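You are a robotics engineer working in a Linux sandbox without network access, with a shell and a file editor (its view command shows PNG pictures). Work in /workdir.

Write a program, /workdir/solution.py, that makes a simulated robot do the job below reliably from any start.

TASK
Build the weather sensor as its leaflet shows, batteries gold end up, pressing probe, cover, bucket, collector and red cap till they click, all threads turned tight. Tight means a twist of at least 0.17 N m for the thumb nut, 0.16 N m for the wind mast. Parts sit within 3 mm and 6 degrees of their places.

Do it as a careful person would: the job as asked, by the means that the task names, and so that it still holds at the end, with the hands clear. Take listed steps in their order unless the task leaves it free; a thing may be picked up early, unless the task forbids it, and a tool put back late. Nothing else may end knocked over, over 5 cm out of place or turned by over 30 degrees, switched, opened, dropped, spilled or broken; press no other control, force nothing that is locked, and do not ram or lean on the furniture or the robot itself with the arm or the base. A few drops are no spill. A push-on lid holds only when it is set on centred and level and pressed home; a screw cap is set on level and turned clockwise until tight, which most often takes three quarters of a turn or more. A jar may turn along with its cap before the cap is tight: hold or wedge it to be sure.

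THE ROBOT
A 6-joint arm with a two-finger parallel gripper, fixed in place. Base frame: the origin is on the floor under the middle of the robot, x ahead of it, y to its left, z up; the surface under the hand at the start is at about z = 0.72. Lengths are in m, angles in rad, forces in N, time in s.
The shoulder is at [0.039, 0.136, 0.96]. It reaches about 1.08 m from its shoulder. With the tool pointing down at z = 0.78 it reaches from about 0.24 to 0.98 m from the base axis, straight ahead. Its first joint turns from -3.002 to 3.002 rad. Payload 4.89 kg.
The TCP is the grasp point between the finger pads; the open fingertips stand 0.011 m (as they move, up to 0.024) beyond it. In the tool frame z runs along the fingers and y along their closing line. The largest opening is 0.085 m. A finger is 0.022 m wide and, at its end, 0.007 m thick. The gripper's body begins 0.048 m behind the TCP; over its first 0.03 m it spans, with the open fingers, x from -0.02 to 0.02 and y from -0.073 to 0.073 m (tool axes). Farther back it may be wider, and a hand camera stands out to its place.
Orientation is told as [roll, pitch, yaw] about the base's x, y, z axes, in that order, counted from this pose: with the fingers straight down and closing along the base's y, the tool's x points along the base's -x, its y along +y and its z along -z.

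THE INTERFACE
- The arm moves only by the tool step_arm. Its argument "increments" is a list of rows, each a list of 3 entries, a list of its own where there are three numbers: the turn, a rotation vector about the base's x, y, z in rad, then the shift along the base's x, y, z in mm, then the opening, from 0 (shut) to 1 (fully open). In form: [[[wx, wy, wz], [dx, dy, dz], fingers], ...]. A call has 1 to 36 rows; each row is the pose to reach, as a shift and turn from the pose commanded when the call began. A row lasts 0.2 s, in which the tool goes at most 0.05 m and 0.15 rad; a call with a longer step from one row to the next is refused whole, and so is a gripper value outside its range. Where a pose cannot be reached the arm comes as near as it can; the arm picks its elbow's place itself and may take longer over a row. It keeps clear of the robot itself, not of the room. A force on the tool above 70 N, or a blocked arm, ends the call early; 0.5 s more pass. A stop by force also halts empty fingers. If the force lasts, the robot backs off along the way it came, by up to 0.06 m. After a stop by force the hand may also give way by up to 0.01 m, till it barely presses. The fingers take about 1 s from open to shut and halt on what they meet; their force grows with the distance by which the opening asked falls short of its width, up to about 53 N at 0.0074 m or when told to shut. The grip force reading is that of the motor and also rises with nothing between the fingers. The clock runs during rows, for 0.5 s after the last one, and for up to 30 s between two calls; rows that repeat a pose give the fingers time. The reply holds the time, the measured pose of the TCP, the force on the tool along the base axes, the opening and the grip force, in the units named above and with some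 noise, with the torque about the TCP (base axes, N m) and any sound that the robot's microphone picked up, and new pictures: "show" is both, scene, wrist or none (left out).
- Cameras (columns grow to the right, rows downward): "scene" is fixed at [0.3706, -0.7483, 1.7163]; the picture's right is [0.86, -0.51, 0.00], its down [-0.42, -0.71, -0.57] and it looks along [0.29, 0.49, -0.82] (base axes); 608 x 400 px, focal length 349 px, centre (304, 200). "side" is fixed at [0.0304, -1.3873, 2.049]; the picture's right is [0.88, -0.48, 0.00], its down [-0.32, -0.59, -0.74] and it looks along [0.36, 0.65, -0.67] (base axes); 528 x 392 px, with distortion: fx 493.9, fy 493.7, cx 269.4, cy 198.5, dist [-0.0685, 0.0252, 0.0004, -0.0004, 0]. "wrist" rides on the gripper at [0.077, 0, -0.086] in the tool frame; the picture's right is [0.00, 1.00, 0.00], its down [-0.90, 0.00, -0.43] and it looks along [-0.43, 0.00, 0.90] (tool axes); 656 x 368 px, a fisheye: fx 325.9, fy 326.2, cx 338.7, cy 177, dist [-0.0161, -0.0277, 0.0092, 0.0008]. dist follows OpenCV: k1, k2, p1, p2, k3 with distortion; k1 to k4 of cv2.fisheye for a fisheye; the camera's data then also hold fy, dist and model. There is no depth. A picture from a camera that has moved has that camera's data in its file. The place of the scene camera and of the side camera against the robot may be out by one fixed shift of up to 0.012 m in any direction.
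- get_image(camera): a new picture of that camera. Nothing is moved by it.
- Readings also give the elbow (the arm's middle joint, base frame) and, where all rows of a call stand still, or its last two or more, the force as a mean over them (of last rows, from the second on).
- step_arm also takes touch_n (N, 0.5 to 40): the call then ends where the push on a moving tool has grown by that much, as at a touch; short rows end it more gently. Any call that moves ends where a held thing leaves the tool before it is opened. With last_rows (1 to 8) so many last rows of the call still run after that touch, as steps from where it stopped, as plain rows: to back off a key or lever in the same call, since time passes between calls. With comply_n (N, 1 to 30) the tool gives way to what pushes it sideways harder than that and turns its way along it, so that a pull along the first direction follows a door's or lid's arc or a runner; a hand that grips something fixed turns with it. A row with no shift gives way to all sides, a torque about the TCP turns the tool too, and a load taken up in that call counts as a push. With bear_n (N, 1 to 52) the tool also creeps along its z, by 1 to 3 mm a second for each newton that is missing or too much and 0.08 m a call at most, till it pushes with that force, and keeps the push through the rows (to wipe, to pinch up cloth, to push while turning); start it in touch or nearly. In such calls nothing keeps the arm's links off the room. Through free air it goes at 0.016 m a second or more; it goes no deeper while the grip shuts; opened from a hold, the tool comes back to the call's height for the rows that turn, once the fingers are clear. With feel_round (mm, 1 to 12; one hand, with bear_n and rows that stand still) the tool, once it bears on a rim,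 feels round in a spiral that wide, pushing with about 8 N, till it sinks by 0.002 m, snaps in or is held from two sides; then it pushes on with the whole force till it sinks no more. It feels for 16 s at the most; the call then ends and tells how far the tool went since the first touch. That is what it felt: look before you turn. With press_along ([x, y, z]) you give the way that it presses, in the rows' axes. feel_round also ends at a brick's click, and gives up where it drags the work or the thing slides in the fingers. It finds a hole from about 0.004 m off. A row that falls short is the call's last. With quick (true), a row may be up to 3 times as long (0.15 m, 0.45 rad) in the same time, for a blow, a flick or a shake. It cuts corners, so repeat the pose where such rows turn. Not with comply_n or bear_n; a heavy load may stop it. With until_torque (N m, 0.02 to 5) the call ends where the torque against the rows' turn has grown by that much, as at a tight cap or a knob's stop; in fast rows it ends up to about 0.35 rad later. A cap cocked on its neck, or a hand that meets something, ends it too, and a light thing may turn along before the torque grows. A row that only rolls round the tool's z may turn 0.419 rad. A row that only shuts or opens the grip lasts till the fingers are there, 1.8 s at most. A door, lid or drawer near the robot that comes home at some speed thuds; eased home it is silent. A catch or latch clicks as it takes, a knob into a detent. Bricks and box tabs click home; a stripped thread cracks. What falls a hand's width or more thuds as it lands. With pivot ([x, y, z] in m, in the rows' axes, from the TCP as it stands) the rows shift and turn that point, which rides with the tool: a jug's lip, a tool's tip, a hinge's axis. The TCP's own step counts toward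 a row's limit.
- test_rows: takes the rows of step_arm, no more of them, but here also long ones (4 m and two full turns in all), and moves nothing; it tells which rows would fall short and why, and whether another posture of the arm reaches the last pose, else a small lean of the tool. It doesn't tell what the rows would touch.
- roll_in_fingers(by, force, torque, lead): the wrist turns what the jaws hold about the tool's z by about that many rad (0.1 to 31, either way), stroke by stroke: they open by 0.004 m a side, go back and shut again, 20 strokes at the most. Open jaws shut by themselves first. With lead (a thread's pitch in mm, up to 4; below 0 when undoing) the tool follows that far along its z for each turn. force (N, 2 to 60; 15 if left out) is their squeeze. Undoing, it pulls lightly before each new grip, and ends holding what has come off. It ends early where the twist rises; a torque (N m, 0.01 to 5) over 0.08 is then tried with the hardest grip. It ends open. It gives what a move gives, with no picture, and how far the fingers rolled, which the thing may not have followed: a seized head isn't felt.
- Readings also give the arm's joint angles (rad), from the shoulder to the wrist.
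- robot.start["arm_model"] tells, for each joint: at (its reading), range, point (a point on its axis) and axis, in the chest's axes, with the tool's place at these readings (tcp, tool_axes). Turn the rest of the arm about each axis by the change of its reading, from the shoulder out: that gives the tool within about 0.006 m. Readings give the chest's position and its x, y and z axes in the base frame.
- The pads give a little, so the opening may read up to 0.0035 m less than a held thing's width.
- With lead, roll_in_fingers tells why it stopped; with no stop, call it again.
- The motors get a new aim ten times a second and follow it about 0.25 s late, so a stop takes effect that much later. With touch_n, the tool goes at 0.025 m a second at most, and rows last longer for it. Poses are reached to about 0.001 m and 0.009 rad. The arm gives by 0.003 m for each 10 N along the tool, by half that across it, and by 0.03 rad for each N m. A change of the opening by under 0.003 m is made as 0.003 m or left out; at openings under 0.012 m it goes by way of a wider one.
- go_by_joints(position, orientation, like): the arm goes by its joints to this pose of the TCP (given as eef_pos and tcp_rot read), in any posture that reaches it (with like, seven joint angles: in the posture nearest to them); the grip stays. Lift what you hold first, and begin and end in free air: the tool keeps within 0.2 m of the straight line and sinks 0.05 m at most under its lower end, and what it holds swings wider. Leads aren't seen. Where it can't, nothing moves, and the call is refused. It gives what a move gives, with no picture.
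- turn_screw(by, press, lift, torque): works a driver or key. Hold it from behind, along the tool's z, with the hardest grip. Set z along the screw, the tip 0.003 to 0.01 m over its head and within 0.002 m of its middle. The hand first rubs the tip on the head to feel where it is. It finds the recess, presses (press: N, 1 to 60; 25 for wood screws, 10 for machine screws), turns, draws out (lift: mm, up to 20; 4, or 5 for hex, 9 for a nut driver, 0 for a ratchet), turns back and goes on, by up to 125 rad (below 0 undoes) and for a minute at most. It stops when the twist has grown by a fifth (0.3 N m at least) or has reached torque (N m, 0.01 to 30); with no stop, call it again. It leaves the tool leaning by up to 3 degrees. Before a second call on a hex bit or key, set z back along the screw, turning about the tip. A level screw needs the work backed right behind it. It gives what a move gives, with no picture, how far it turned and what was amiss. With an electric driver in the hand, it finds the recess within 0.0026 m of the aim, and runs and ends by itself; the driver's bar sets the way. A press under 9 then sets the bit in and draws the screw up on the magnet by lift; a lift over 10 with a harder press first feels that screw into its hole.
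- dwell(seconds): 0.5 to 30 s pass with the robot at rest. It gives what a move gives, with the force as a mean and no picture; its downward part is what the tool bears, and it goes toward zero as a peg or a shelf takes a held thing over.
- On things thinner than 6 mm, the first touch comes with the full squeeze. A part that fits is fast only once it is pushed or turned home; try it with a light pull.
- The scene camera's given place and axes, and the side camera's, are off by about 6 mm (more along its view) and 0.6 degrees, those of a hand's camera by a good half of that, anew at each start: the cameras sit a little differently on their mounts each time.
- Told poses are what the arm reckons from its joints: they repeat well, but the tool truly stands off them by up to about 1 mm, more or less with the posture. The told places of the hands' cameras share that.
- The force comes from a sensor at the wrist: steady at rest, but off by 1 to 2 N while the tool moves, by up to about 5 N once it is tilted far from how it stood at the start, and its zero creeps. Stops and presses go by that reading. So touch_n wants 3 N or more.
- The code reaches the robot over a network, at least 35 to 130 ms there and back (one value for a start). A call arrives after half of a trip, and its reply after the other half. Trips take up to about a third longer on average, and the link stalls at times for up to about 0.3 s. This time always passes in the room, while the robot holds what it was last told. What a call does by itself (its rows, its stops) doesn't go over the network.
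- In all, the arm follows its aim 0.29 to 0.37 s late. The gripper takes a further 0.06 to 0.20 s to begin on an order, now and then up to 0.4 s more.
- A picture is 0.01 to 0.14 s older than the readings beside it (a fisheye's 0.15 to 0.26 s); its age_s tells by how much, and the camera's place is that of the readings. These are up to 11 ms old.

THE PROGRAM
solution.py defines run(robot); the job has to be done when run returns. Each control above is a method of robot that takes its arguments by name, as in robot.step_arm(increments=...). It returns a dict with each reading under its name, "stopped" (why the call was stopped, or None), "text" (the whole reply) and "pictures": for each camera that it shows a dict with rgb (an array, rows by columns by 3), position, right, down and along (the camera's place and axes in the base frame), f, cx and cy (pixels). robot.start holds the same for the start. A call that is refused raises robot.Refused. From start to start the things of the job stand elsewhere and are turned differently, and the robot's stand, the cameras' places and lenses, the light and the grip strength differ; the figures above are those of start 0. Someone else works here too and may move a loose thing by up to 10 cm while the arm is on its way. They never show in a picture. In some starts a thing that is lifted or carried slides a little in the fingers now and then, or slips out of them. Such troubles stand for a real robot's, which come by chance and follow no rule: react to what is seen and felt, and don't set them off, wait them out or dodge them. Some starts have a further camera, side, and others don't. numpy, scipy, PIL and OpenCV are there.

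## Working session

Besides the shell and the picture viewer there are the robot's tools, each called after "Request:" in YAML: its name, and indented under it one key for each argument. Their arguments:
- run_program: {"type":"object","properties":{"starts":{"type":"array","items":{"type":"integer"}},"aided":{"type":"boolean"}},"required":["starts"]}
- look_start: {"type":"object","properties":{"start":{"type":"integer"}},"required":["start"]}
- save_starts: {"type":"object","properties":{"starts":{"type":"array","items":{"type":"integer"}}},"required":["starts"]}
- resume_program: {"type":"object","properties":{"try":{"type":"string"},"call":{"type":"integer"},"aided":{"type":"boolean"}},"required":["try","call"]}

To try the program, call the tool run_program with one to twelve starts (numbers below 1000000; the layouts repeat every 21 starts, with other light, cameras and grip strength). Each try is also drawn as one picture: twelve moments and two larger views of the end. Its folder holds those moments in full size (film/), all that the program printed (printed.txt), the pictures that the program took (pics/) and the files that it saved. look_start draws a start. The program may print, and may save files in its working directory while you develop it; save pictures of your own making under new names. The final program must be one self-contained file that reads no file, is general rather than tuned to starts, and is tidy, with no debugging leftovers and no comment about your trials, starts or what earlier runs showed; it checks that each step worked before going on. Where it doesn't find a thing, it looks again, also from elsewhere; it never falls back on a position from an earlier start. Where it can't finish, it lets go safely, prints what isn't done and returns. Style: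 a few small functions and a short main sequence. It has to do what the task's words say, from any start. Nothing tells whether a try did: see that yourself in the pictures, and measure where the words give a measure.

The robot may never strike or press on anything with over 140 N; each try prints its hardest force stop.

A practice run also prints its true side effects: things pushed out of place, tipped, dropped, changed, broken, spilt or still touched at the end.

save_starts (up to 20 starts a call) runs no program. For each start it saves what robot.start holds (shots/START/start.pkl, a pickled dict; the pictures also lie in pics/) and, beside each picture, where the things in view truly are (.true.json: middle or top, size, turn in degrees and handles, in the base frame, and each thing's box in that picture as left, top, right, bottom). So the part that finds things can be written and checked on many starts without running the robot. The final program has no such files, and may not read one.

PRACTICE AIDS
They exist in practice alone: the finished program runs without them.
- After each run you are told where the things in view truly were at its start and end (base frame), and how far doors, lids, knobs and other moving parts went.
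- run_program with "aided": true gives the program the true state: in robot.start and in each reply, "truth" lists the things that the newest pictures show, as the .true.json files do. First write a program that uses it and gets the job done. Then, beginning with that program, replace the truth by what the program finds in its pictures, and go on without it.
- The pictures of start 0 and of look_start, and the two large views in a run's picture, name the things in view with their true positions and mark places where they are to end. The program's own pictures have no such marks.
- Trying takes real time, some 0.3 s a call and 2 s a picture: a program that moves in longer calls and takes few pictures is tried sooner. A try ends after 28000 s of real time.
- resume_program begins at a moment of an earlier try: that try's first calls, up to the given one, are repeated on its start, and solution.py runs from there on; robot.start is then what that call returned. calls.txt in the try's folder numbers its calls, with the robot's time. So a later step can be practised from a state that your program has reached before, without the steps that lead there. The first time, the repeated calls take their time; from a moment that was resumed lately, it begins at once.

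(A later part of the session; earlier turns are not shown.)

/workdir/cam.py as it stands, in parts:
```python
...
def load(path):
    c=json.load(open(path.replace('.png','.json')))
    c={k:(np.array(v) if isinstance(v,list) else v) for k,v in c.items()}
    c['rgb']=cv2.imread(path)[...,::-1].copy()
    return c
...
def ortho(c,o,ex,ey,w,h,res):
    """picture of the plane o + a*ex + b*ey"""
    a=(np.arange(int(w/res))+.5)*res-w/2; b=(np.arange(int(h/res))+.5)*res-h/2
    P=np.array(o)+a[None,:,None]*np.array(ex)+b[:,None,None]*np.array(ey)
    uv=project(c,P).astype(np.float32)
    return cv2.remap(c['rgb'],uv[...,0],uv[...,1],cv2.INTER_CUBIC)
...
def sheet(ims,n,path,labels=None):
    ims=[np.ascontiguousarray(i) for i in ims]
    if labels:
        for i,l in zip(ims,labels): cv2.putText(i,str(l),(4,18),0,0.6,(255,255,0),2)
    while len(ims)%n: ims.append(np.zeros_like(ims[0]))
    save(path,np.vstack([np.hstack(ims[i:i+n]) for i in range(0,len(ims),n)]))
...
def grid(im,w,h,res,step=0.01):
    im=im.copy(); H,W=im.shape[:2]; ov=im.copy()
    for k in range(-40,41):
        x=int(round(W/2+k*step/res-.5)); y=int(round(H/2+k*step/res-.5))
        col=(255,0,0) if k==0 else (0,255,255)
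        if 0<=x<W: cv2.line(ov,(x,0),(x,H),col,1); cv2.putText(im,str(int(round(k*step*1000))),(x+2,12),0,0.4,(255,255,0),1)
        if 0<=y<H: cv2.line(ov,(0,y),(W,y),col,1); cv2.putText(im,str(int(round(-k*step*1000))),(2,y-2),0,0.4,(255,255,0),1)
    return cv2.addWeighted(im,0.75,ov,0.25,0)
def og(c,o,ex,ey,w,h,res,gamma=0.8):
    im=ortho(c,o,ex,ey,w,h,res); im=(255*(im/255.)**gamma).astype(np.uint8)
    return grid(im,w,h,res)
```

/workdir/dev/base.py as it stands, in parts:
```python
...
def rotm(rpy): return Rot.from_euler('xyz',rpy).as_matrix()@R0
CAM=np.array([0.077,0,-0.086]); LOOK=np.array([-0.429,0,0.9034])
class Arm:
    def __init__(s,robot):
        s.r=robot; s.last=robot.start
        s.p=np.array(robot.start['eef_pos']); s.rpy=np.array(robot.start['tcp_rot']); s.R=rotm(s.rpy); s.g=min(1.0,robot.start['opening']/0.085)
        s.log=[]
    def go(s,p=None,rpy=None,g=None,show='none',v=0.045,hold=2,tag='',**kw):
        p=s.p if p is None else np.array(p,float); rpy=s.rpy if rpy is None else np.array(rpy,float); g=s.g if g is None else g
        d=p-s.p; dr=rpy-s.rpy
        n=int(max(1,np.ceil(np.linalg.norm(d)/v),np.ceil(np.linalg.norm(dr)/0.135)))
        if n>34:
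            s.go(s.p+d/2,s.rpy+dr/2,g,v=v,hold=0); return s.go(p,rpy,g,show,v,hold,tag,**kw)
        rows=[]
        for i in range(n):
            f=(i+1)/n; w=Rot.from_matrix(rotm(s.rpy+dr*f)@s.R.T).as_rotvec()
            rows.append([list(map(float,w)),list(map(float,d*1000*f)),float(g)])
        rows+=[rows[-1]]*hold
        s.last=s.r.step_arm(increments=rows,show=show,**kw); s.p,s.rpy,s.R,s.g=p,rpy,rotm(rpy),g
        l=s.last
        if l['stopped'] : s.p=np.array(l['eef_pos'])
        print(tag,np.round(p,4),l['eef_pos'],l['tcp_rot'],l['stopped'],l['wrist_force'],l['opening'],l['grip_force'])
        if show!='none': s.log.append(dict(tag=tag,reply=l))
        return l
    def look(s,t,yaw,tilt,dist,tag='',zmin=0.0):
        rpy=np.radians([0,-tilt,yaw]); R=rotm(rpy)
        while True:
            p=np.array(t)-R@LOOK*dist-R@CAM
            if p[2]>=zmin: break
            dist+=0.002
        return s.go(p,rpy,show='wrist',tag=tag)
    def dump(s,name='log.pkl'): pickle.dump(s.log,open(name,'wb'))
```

View /workdir/v/a.png

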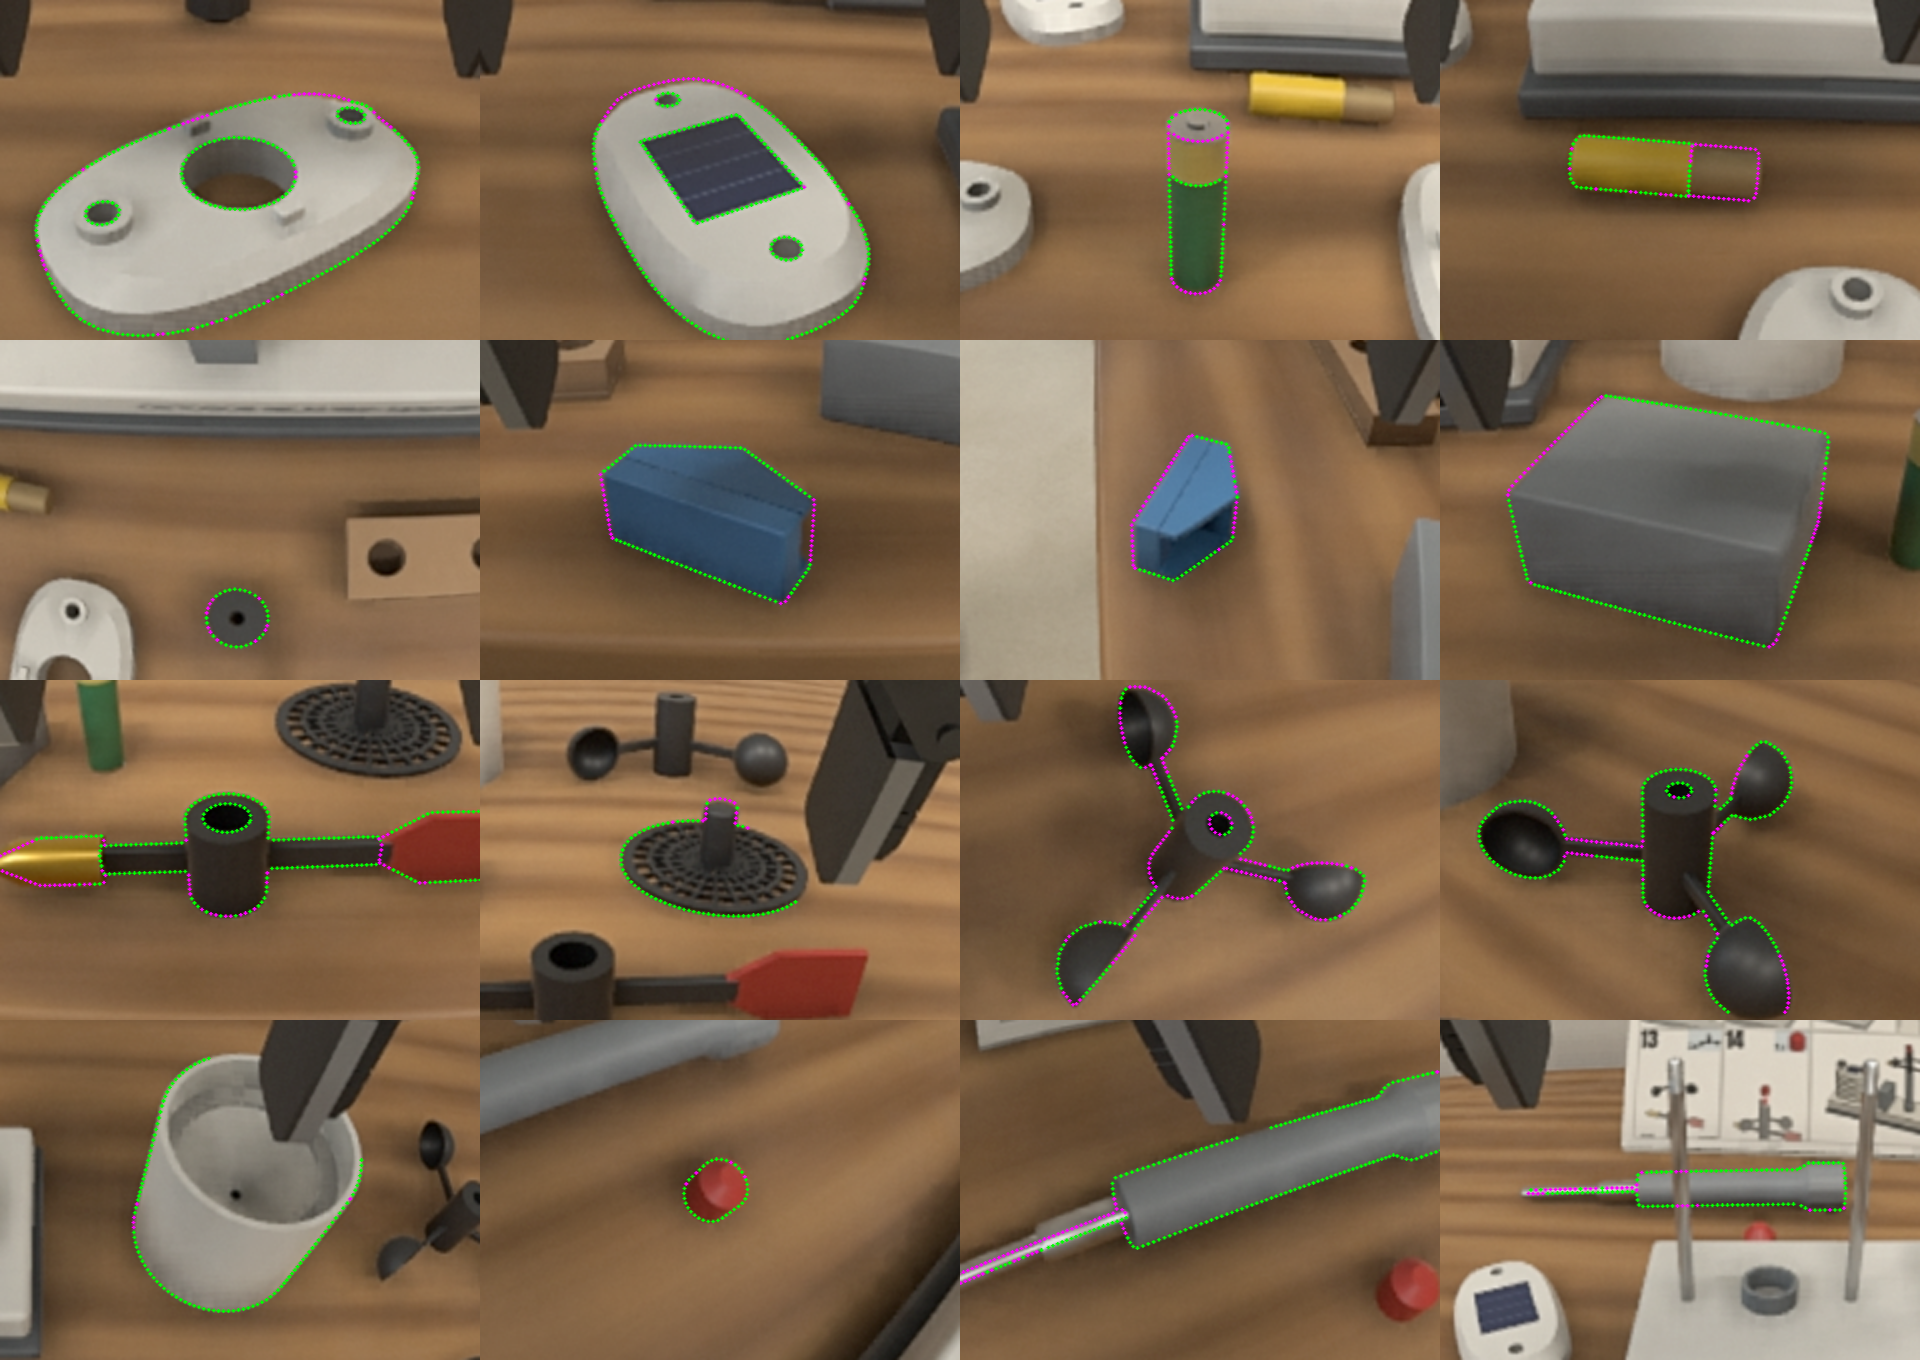

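```bash
cd /workdir; python3 - <<'E'
s=open('dev/base.py').read()
s=s.replace("if l['stopped'] : s.p=np.array(l['eef_pos'])","""extra=[x for x in l['text'].split('\\n') if x.split(':')[0] not in STD]
        if l['stopped'] or any('reach' in x for x in extra): s.sync()""")
s=s.replace("l['opening'],l['grip_force'])","l['opening'],l['grip_force'],l['t'],extra)")
s=s.replace("    def look(","""    def sync(s):
        l=s.last; s.p=np.array(l['eef_pos']); rpy=np.array(l['tcp_rot']); rpy[2]+=2*np.pi*round((s.rpy[2]-rpy[2])/2/np.pi)
        if np.linalg.norm(rpy-s.rpy)>0.02: s.rpy=rpy; s.R=rotm(rpy)
    def pic(s,tag,cam='wrist'):
        l=s.r.get_image(camera=cam); s.log.append(dict(tag=tag,reply=l)); return l
    def rep(s,l,tag=''):
        s.last=l; print(tag,l['eef_pos'],l['tcp_rot'],l['stopped'],l['wrist_force'],l['wrist_torque'],l['opening'],l['grip_force'],l['t'],[x for x in l['text'].split('\\n') if x.split(':')[0] not in STD]); return l
    def look(""")
s=s.replace("class Arm:","""STD={'t','eef_pos','tcp_rot','wrist_force','mean force','wrist_torque','opening','grip_force','joint angles','elbow',"joints allow a turn about the tool's z of",'chest position','chest axes'}
class Arm:""")
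open('dev/base.py','w').write(s)
E
cat > dev/e3.py <<'E'
def run(robot):
    a=Arm(robot)
    a.go([0.55,-0.3,1.25])
    a.go([0.60,-0.60,1.36],np.radians([0,-80,-31]),show='scene',tag='g0')
    a.go(None,np.radians([0,-80,-31]),g=0,show='scene',tag='g1',hold=6)
    base=rotm(np.radians([0,-80,-31]))
    for k in range(3):
        ax=base[:,2]; rows=[[list(map(float,ax*0.1*(i+1))),[0,0,0],1.0] for i in range(9)]
        rows+=rows[-1:]*2
        l=a.rep(robot.step_arm(increments=rows,show='scene')); a.log.append(dict(tag='roll',reply=l))
    rows=[[list(map(float,-ax*0.3*(i+1))),[0,0,0],1.0] for i in range(9)]
    a.rep(robot.step_arm(increments=rows)); a.g=1
    a.go([0.55,-0.3,1.2],[0,0,0])
    a.go([0.80,0.33,0.95])
    a.go([0.76,0.35,0.78],hold=0)
    for i in range(4): a.rep(robot.dwell(seconds=0.5),'dwell')
    l=robot.get_image(camera='wrist'); print(l['text']); print(l.keys())
    for g in [1,0.66,0.3,0.0]:
        a.go([0.76,0.35,0.755],g=g,hold=6,show='wrist',tag=f'open{g}')
        a.go([0.76,0.35,0.715],v=0.002,touch_n=4,tag='touch')
        a.rep(robot.dwell(seconds=0.5),'dwell')
        a.rep(robot.step_arm(increments=[[[0,0,0],[0,0,0],g]]*3),'still')
        a.rep(robot.step_arm(increments=[[[0,0,0],[0,0,10],g]]*3),'up10'); a.sync()
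    print(a.last['text'])
    for d in [0.0003,0.0003,0.0003,-0.0003,-0.0003,0.001]:
        a.go(a.p+[d,0,0],tag='small')
    a.rep(robot.step_arm(increments=[[[0,0,0],[0,0,-6],0]]*2,bear_n=10),'bear'); print(a.last['text']);a.sync()
    a.rep(robot.step_arm(increments=[[[0,0,0],[0,0,0],0]]*10,bear_n=10),'bear'); a.sync()
    a.rep(robot.step_arm(increments=[[[0,0,0],[0,0,0],0]]*10,bear_n=30),'bear'); a.sync()
    a.rep(robot.step_arm(increments=[[[0,0,0],[0,0,0],0]]*3),'still')
    a.rep(robot.step_arm(increments=[[[0,0,0],[0,0,20],0]]*3),'up20'); a.sync()
    print(robot.test_rows(increments=[[[0,0,0],[400,0,0],1]]))
    a.dump()
E
cat dev/base.py dev/e3.py > solution.py
```

```text
(no output)
```

Request:
run_program:
  starts: [0]

```text
start 0: the program ran to its end; ended at 89 s after 47 calls; force stops 0; side effects: none; picture: runs/006_start0/film.png
truly, at the start (base frame, m): sensor bracket middle [0.755, -0.2, 0.791], turned -90.0 degrees; shield plate middle [0.583, -0.095, 0.728], turned -7.0 degrees; shield plate middle [0.598, 0.089, 0.728], turned -80.0 degrees; shield plate middle [0.531, 0.234, 0.728], turned -78.0 degrees; shield plate middle [0.905, 0.293, 0.728], turned -33.0 degrees; shield plate middle [0.692, 0.215, 0.728], turned -57.0 degrees; solar roof middle [0.779, 0.063, 0.727], turned -154.0 degrees; green battery middle [0.585, -0.008, 0.745], turned 168.0 degrees; green battery middle [0.576, -0.188, 0.745], turned 149.0 degrees; green battery middle [0.624, -0.525, 0.745], turned 175.0 degrees; wind vane middle [0.557, -0.579, 0.733], turned -87.0 degrees; cup rotor middle [0.778, -0.621, 0.742], turned 1.0 degrees; leaf guard middle [0.654, -0.627, 0.733], turned 81.0 degrees; temperature probe middle [0.669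, -0.055, 0.728], turned -97.0 degrees; thumb nut middle [0.801, 0.222, 0.728], turned 90.0 degrees; thumb nut middle [0.619, -0.17, 0.728], turned -131.0 degrees
truly, at the end (base frame, m): sensor bracket middle [0.755, -0.2, 0.791], turned -90.0 degrees; shield plate middle [0.583, -0.095, 0.728], turned -7.0 degrees; shield plate middle [0.598, 0.089, 0.728], turned -80.0 degrees; shield plate middle [0.531, 0.234, 0.728], turned -78.0 degrees; shield plate middle [0.905, 0.293, 0.728], turned -33.0 degrees; shield plate middle [0.692, 0.215, 0.728], turned -57.0 degrees; solar roof middle [0.779, 0.063, 0.727], turned -154.0 degrees; green battery middle [0.585, -0.008, 0.745], turned 168.0 degrees; green battery middle [0.576, -0.188, 0.745], turned 149.0 degrees; green battery middle [0.624, -0.525, 0.745], turned 175.0 degrees; wind vane middle [0.557, -0.579, 0.733], turned -87.0 degrees; cup rotor middle [0.778, -0.621, 0.742], turned 1.0 degrees; leaf guard middle [0.654, -0.627, 0.733], turned 81.0 degrees; temperature probe middle [0.669, -0.055, 0.728], turned -97.0 degrees; thumb nut middle [0.801, 0.222, 0.728], turned 90.0 degrees; thumb nut middle [0.619, -0.17, 0.728], turned -131.0 degrees
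 -0.01] 0.0 37.7 70.9 []
t: 70.9
eef_pos: [0.7595, 0.35, 0.7536]
tcp_rot: [0.004, 0.0, 0.002]
wrist_force: [0.2, -0.3, -0.5]
mean force: [0.12, -0.24, -0.03]
wrist_torque: [0.02, 0.04, -0.01]
opening: 0.0
grip_force: 37.7
joint angles: [0.291, 0.939, 0.0, 1.215, 2.155, 1.567, 0.29]
elbow: [0.387, 0.1051, 1.2109]
joints allow a turn about the tool's z of: [2.618, -3.316]
chest position: [-0.0001, 0.0001, 0.96]
chest axes: [[1.0, 0.0, 0.0], [0.0, 1.0, 0.0], [0.0, 0.0, 1.0]]
small [0.7598 0.35   0.7536] [0.7595, 0.35, 0.7536] [0.004, 0.0, 0.002] None [0.3, -0.7, -0.2] 0.0 38.2 72.2 []
small [0.7601 0.35   0.7536] [0.7605, 0.3494, 0.7534] [0.004, 0.0, 0.002] None [-0.1, -0.4, -0.4] 0.0 38.7 73.6 []
small [0.7604 0.35   0.7536] [0.761, 0.3502, 0.7535] [0.004, 0.0, 0.002] None [0.1, -0.1, 0.2] 0.0 38.2 74.9 []
small [0.7601 0.35   0.7536] [0.7611, 0.3502, 0.7536] [0.004, 0.0, 0.002] None [0.2, -0.1, 0.4] 0.0 38.2 76.3 []
small [0.7598 0.35   0.7536] [0.7611, 0.3502, 0.7536] [0.004, 0.0, 0.002] None [0.0, -0.2, -0.1] 0.0 38.7 77.7 []
small [0.7608 0.35   0.7536] [0.761, 0.3502, 0.7536] [0.004, 0.0, 0.002] None [0.0, -0.3, 0.2] 0.0 38.1 79.0 []
bear [0.7616, 0.3501, 0.744] [0.004, 0.0, 0.002] None [-2.8, -0.6, 8.5] [-0.05, 0.05, 0.0] 0.0 38.0 80.2 []
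t: 80.2
eef_pos: [0.7616, 0.3501, 0.744]
tcp_rot: [0.004, 0.0, 0.002]
wrist_force: [-2.8, -0.6, 8.5]
wrist_torque: [-0.05, 0.05, 0.0]
opening: 0.0
grip_force: 38.0
joint angles: [0.29, 0.956, 0.0, 1.208, 2.166, 1.567, 0.288]
elbow: [0.3909, 0.1059, 1.205]
joints allow a turn about the tool's z of: [2.618, -3.316]
chest position: [-0.0003, -0.0, 0.96]
chest axes: [[1.0, 0.0, 0.0003], [0.0, 1.0, 0.0001], [-0.0003, -0.0001, 1.0]]
bear [0.7616, 0.3501, 0.744] [0.004, 0.0, 0.002] None [-2.1, -1.0, 8.0] [-0.01, 0.1, 0.01] 0.0 38.3 83.0 []
bear [0.7616, 0.3501, 0.7439] [0.004, -0.002, 0.002] None [-9.3, -3.7, 30.1] [-0.04, 0.29, -0.02] 0.0 38.0 85.7 []
still [0.7616, 0.3501, 0.7439] [0.004, -0.002, 0.002] None [-8.9, -3.0, 29.7] [-0.13, 0.36, -0.01] 0.0 37.7 87.1 []
up20 [0.7615, 0.35, 0.7482] [0.004, 0.0, 0.002] None [0.0, -0.5, -0.1] [0.05, 0.0, -0.03] 0.0 38.3 88.4 []
{'stopped': None, 'text': 'would fall short: row 1 (row 1: joint 3 at its end (1 is at the shoulder); short by 0.243 m and 0.0 rad; no clear posture reaches the last pose from here)', 'would fall short': 'row 1 (row 1: joint 3 at its end (1 is at the shoulder); short by 0.243 m and 0.0 rad; no clear posture reaches the last pose from here)', 'pictures': {}}
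```

```bash
cd /workdir; grep -v -E "^(elbow|chest|joints allow|joint angles|wrist_|tcp_rot|eef_pos|opening|grip_force|t:|mean)" runs/006_start0/printed.txt | head -48 | cut -c1-260; python3 - <<'E'
from cam import *
L=pickle.load(open('runs/006_start0/log.pkl','rb'))
ims=[]
for e in L[:5]:
    c=e['reply']['pictures']['scene']; r=e['reply']
    from scipy.spatial.transform import Rotation as Rot
    R=Rot.from_euler('xyz',r['tcp_rot']).as_matrix()@np.diag([-1.,1,-1]); p=np.array(r['eef_pos'])
    v=c['position']-p; v=R.T@v; print(v/np.linalg.norm(v))
    ey=R[:,1] if abs(v[0])>abs(v[1]) else R[:,0]
    im=ortho(c,p-R[:,2]*0.1,R[:,2],ey,0.32,0.26,0.0005); im=(255*(im/255.)**0.6).astype(np.uint8)
    ims.append(grid(im,0.32,0.26,0.0005,0.02))
sheet(ims+[cv2.resize(L[0]['reply']['pictures']['scene']['rgb'],(640,520))],3,'v/a.png')
E
```

```text
 [ 0.55 -0.3   1.25] [0.55, -0.3002, 1.2498] [0.0, 0.0, -0.002] None [-0.1, 0.6, 0.4] 0.0853 0.1 3.5 []
g0 [ 0.6  -0.6   1.36] [0.5994, -0.5994, 1.36] [-0.009, -1.398, -0.53] None [2.8, 0.8, 0.7] 0.0853 0.0 7.1 []
g1 [ 0.6  -0.6   1.36] [0.5995, -0.5994, 1.3599] [-0.007, -1.398, -0.53] None [2.6, 0.8, 0.2] 0.0 42.6 10.4 []
 [0.6002, -0.5995, 1.36] [1.346, -0.66, -1.976] None [3.1, 0.6, 0.8] [-0.04, 0.15, -0.32] 0.0853 0.0 13.4 []
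 [0.6001, -0.5994, 1.3602] [1.389, 0.225, -2.152] None [3.1, 0.4, 0.8] [-0.06, 0.15, -0.29] 0.0853 0.2 16.4 []
 [0.6002, -0.5992, 1.3602] [1.182, 1.098, -2.462] None [3.0, 0.2, 0.5] [-0.05, 0.13, -0.28] 0.0853 0.0 19.3 []
 [0.6002, -0.5996, 1.3599] [-0.007, -1.394, -0.536] None [2.9, 0.4, 0.1] [-0.1, 0.09, -0.27] 0.0853 0.0 21.9 []
 [ 0.55 -0.3   1.2 ] [0.5496, -0.2998, 1.2003] [0.004, 0.0, 0.002] None [-0.4, -0.1, -0.2] 0.0853 0.0 25.5 []
 [0.8  0.33 0.95] [0.7999, 0.3305, 0.9494] [0.004, 0.0, 0.002] None [-0.2, -0.1, -0.1] 0.0853 0.0 30.1 []
 [0.76 0.35 0.78] [0.7599, 0.3502, 0.7804] [0.002, 0.0, 0.002] None [0.2, 0.2, -0.1] 0.0853 0.1 31.6 []
dwell [0.7601, 0.35, 0.78] [0.004, 0.0, 0.002] None [0.4, 0.1, -0.3] [-0.03, 0.08, 0.0] 0.0853 0.1 32.7 []
dwell [0.7601, 0.35, 0.78] [0.004, 0.0, 0.002] None [0.4, 0.3, -0.3] [-0.06, 0.06, 0.0] 0.0853 0.1 33.8 []
dwell [0.7601, 0.35, 0.78] [0.004, 0.0, 0.002] None [0.6, 0.5, -0.4] [-0.07, 0.1, 0.02] 0.0853 0.0 34.9 []
dwell [0.7601, 0.35, 0.78] [0.004, 0.0, 0.002] None [0.3, 0.0, -0.6] [-0.01, 0.07, 0.0] 0.0853 0.1 36.1 []
taken
dict_keys(['stopped', 'text', 'taken', 'pictures'])
open1 [0.76  0.35  0.755] [0.7598, 0.3502, 0.755] [0.004, 0.0, 0.002] None [0.3, 0.0, 0.6] 0.0853 0.1 38.3 []
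touch [0.76  0.35  0.715] [0.7598, 0.3503, 0.7311] [0.002, 0.0, 0.002] stopped in row 15: the force on the tool changed by as much as was asked; the commanded pose now lies on the row's line, as far along as the tool got [0.0, 0.0, 0.8] 0.0853 0.3 41.9 ["stopp
dwell [0.7598, 0.3503, 0.7311] [0.004, 0.0, 0.002] None [-0.2, 0.2, 0.0] [-0.05, -0.02, -0.01] 0.0853 0.1 43.0 []
still [0.7598, 0.3503, 0.7311] [0.004, 0.0, 0.002] None [0.1, 0.1, 0.3] [-0.03, 0.03, -0.01] 0.0853 0.7 44.4 []
up10 [0.7597, 0.35, 0.7407] [0.004, 0.0, 0.002] None [0.3, 0.1, -0.4] [-0.01, 0.05, -0.02] 0.0853 0.1 45.8 []
open0.66 [0.76  0.35  0.755] [0.7601, 0.3496, 0.7557] [0.004, 0.0, 0.002] None [-0.5, -0.2, -0.3] 0.0563 0.1 47.9 []
touch [0.76  0.35  0.715] [0.7602, 0.35, 0.7397] [0.002, 0.0, 0.002] stopped in row 10: the force on the tool changed by as much as was asked; the commanded pose now lies on the row's line, as far along as the tool got [0.0, 0.2, 0.4] 0.0563 0.3 50.6 ["stopped
dwell [0.7602, 0.35, 0.7397] [0.004, 0.0, 0.002] None [0.2, 0.4, 0.0] [-0.08, 0.04, -0.01] 0.0563 0.1 51.7 []
still [0.7602, 0.35, 0.7397] [0.004, 0.0, 0.002] None [0.0, 0.5, 0.2] [-0.09, 0.01, -0.01] 0.0563 0.1 53.1 []
up10 [0.76, 0.3499, 0.7494] [0.004, 0.0, 0.002] None [0.2, 0.2, -0.2] [-0.04, 0.05, -0.02] 0.0563 0.0 54.4 []
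open0.3 [0.76  0.35  0.755] [0.7602, 0.3501, 0.7555] [0.004, 0.0, 0.002] None [0.5, -0.5, -0.7] 0.0252 0.1 56.6 []
touch [0.76  0.35  0.715] [0.7601, 0.35, 0.7439] [0.002, 0.0, 0.002] stopped in row 8: the force on the tool changed by as much as was asked; the commanded pose now lies on the row's line, as far along as the tool got [0.1, 0.1, 0.5] 0.0252 0.1 58.9 ["stopped 
dwell [0.7601, 0.35, 0.7439] [0.004, 0.0, 0.002] None [0.0, -0.1, 0.3] [-0.01, 0.0, -0.01] 0.0252 0.1 60.0 []
still [0.7601, 0.35, 0.7439] [0.004, 0.0, 0.002] None [-0.3, 0.0, 0.0] [-0.03, -0.03, -0.01] 0.0252 0.1 61.3 []
up10 [0.76, 0.3502, 0.7539] [0.004, 0.0, 0.002] None [0.2, -0.4, -0.5] [0.06, 0.02, -0.02] 0.0252 0.0 62.7 []
open0.0 [0.76  0.35  0.755] [0.7601, 0.3501, 0.7548] [0.004, 0.0, 0.002] None [-0.5, -0.1, -0.4] 0.0 38.3 64.8 []
touch [0.76  0.35  0.715] [0.7599, 0.3501, 0.744] [0.004, 0.0, 0.002] stopped in row 8: the force on the tool changed by as much as was asked; the commanded pose now lies on the row's line, as far along as the tool got [0.6, 0.2, 0.3] 0.0 38.3 67.1 ["stopped i
dwell [0.7599, 0.3501, 0.744] [0.004, 0.0, 0.002] None [0.2, 0.0, 0.5] [-0.01, 0.06, 0.0] 0.0 38.2 68.2 []
still [0.7599, 0.3501, 0.744] [0.004, 0.0, 0.002] None [0.3, -0.1, 0.5] [0.01, 0.05, 0.0] 0.0 38.5 69.6 []
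up10 [0.7595, 0.35, 0.7536] [0.004, 0.0, 0.002] None [0.2, -0.3, -0.5] [0.02, 0.04, -0.01] 0.0 37.7 70.9 []
small [0.7598 0.35   0.7536] [0.7595, 0.35, 0.7536] [0.004, 0.0, 0.002] None [0.3, -0.7, -0.2] 0.0 38.2 72.2 []
small [0.7601 0.35   0.7536] [0.7605, 0.3494, 0.7534] [0.004, 0.0, 0.002] None [-0.1, -0.4, -0.4] 0.0 38.7 73.6 []
small [0.7604 0.35   0.7536] [0.761, 0.3502, 0.7535] [0.004, 0.0, 0.002] None [0.1, -0.1, 0.2] 0.0 38.2 74.9 []
small [0.7601 0.35   0.7536] [0.7611, 0.3502, 0.7536] [0.004, 0.0, 0.002] None [0.2, -0.1, 0.4] 0.0 38.2 76.3 []
small [0.7598 0.35   0.7536] [0.7611, 0.3502, 0.7536] [0.004, 0.0, 0.002] None [0.0, -0.2, -0.1] 0.0 38.7 77.7 []
small [0.7608 0.35   0.7536] [0.761, 0.3502, 0.7536] [0.004, 0.0, 0.002] None [0.0, -0.3, 0.2] 0.0 38.1 79.0 []
bear [0.7616, 0.3501, 0.744] [0.004, 0.0, 0.002] None [-2.8, -0.6, 8.5] [-0.05, 0.05, 0.0] 0.0 38.0 80.2 []
bear [0.7616, 0.3501, 0.744] [0.004, 0.0, 0.002] None [-2.1, -1.0, 8.0] [-0.01, 0.1, 0.01] 0.0 38.3 83.0 []
bear [0.7616, 0.3501, 0.7439] [0.004, -0.002, 0.002] None [-9.3, -3.7, 30.1] [-0.04, 0.29, -0.02] 0.0 38.0 85.7 []
still [0.7616, 0.3501, 0.7439] [0.004, -0.002, 0.002] None [-8.9, -3.0, 29.7] [-0.13, 0.36, -0.01] 0.0 37.7 87.1 []
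up20 [0.7615, 0.35, 0.7482] [0.004, 0.0, 0.002] None [0.0, -0.5, -0.1] [0.05, 0.0, -0.03] 0.0 38.3 88.4 []
{'stopped': None, 'text': 'would fall short: row 1 (row 1: joint 3 at its end (1 is at the shoulder); short by 0.243 m and 0.0 rad; no clear posture reaches the last pose from here)', 'would fall short': 'row 1 (row 1: joint 3 at its end (1 is at the shoulder)
[-0.73519168 -0.54753225 -0.39962686]
[-0.73516459 -0.54668735 -0.40083159]
[-0.88593284  0.23284532 -0.40113098]
[-0.36675479  0.83834434 -0.40332331]
[ 0.42976564  0.80960662 -0.39979821]
```

View /workdir/v/a.png

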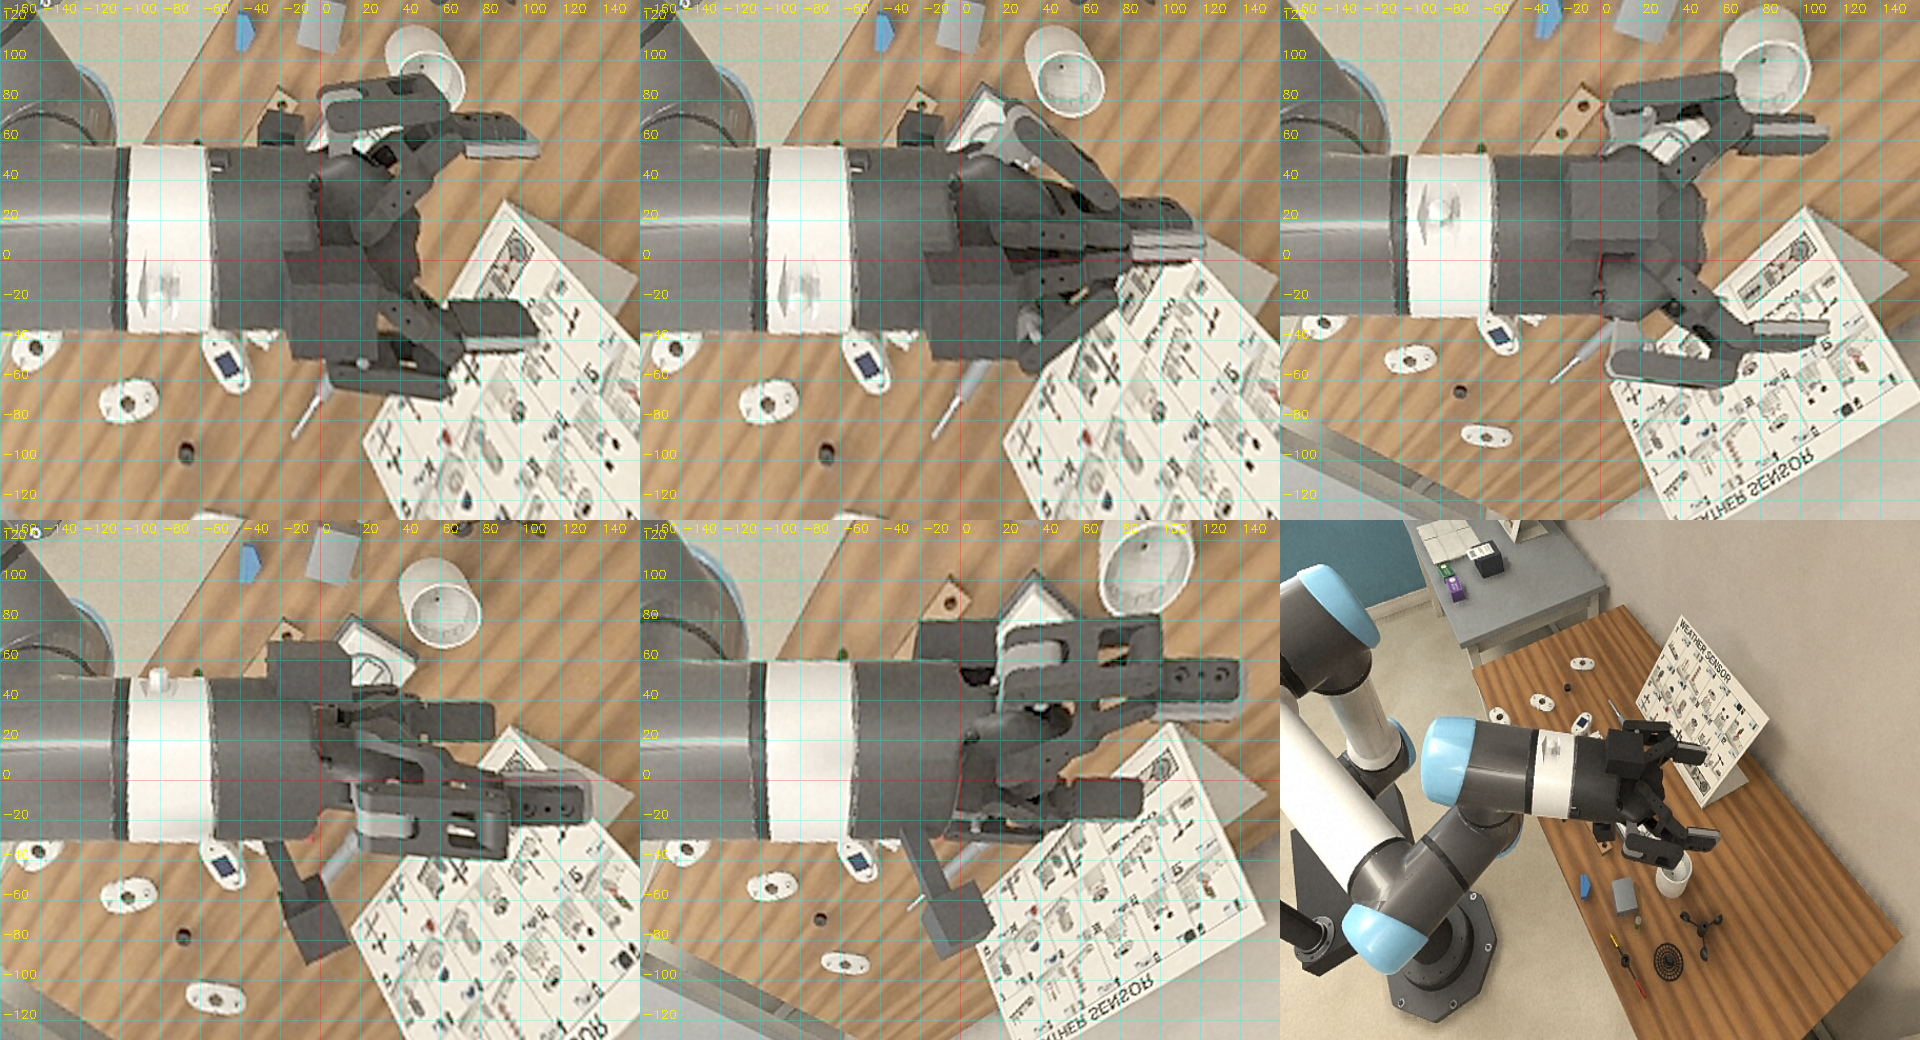

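```bash
cd /workdir; python3 - <<'E'
from cam import *
# the robot's stand, from scene and side views of start 0
a=load('shots/0/pics/000_scene.png'); b=load('shots/2/pics/000_scene.png'); c=load('shots/9/pics/000_scene.png'); d=load('shots/1/pics/000_scene.png');e=load('shots/14/pics/000_scene.png')
X=np.array([1,0,0.]);Y=np.array([0,1,0.])
sheet([og(k,(0,0,0.797),X,-Y,0.6,0.6,0.0012,0.5) if 0 else grid((255*(ortho(k,(0,0,0.797),X,-Y,0.6,0.6,0.0012)/255.)**.5).astype(np.uint8),0.6,0.6,0.0012,0.05) for k in (a,c,d,e)],4,'v/a.png')
E
```

```text
(no output)
```

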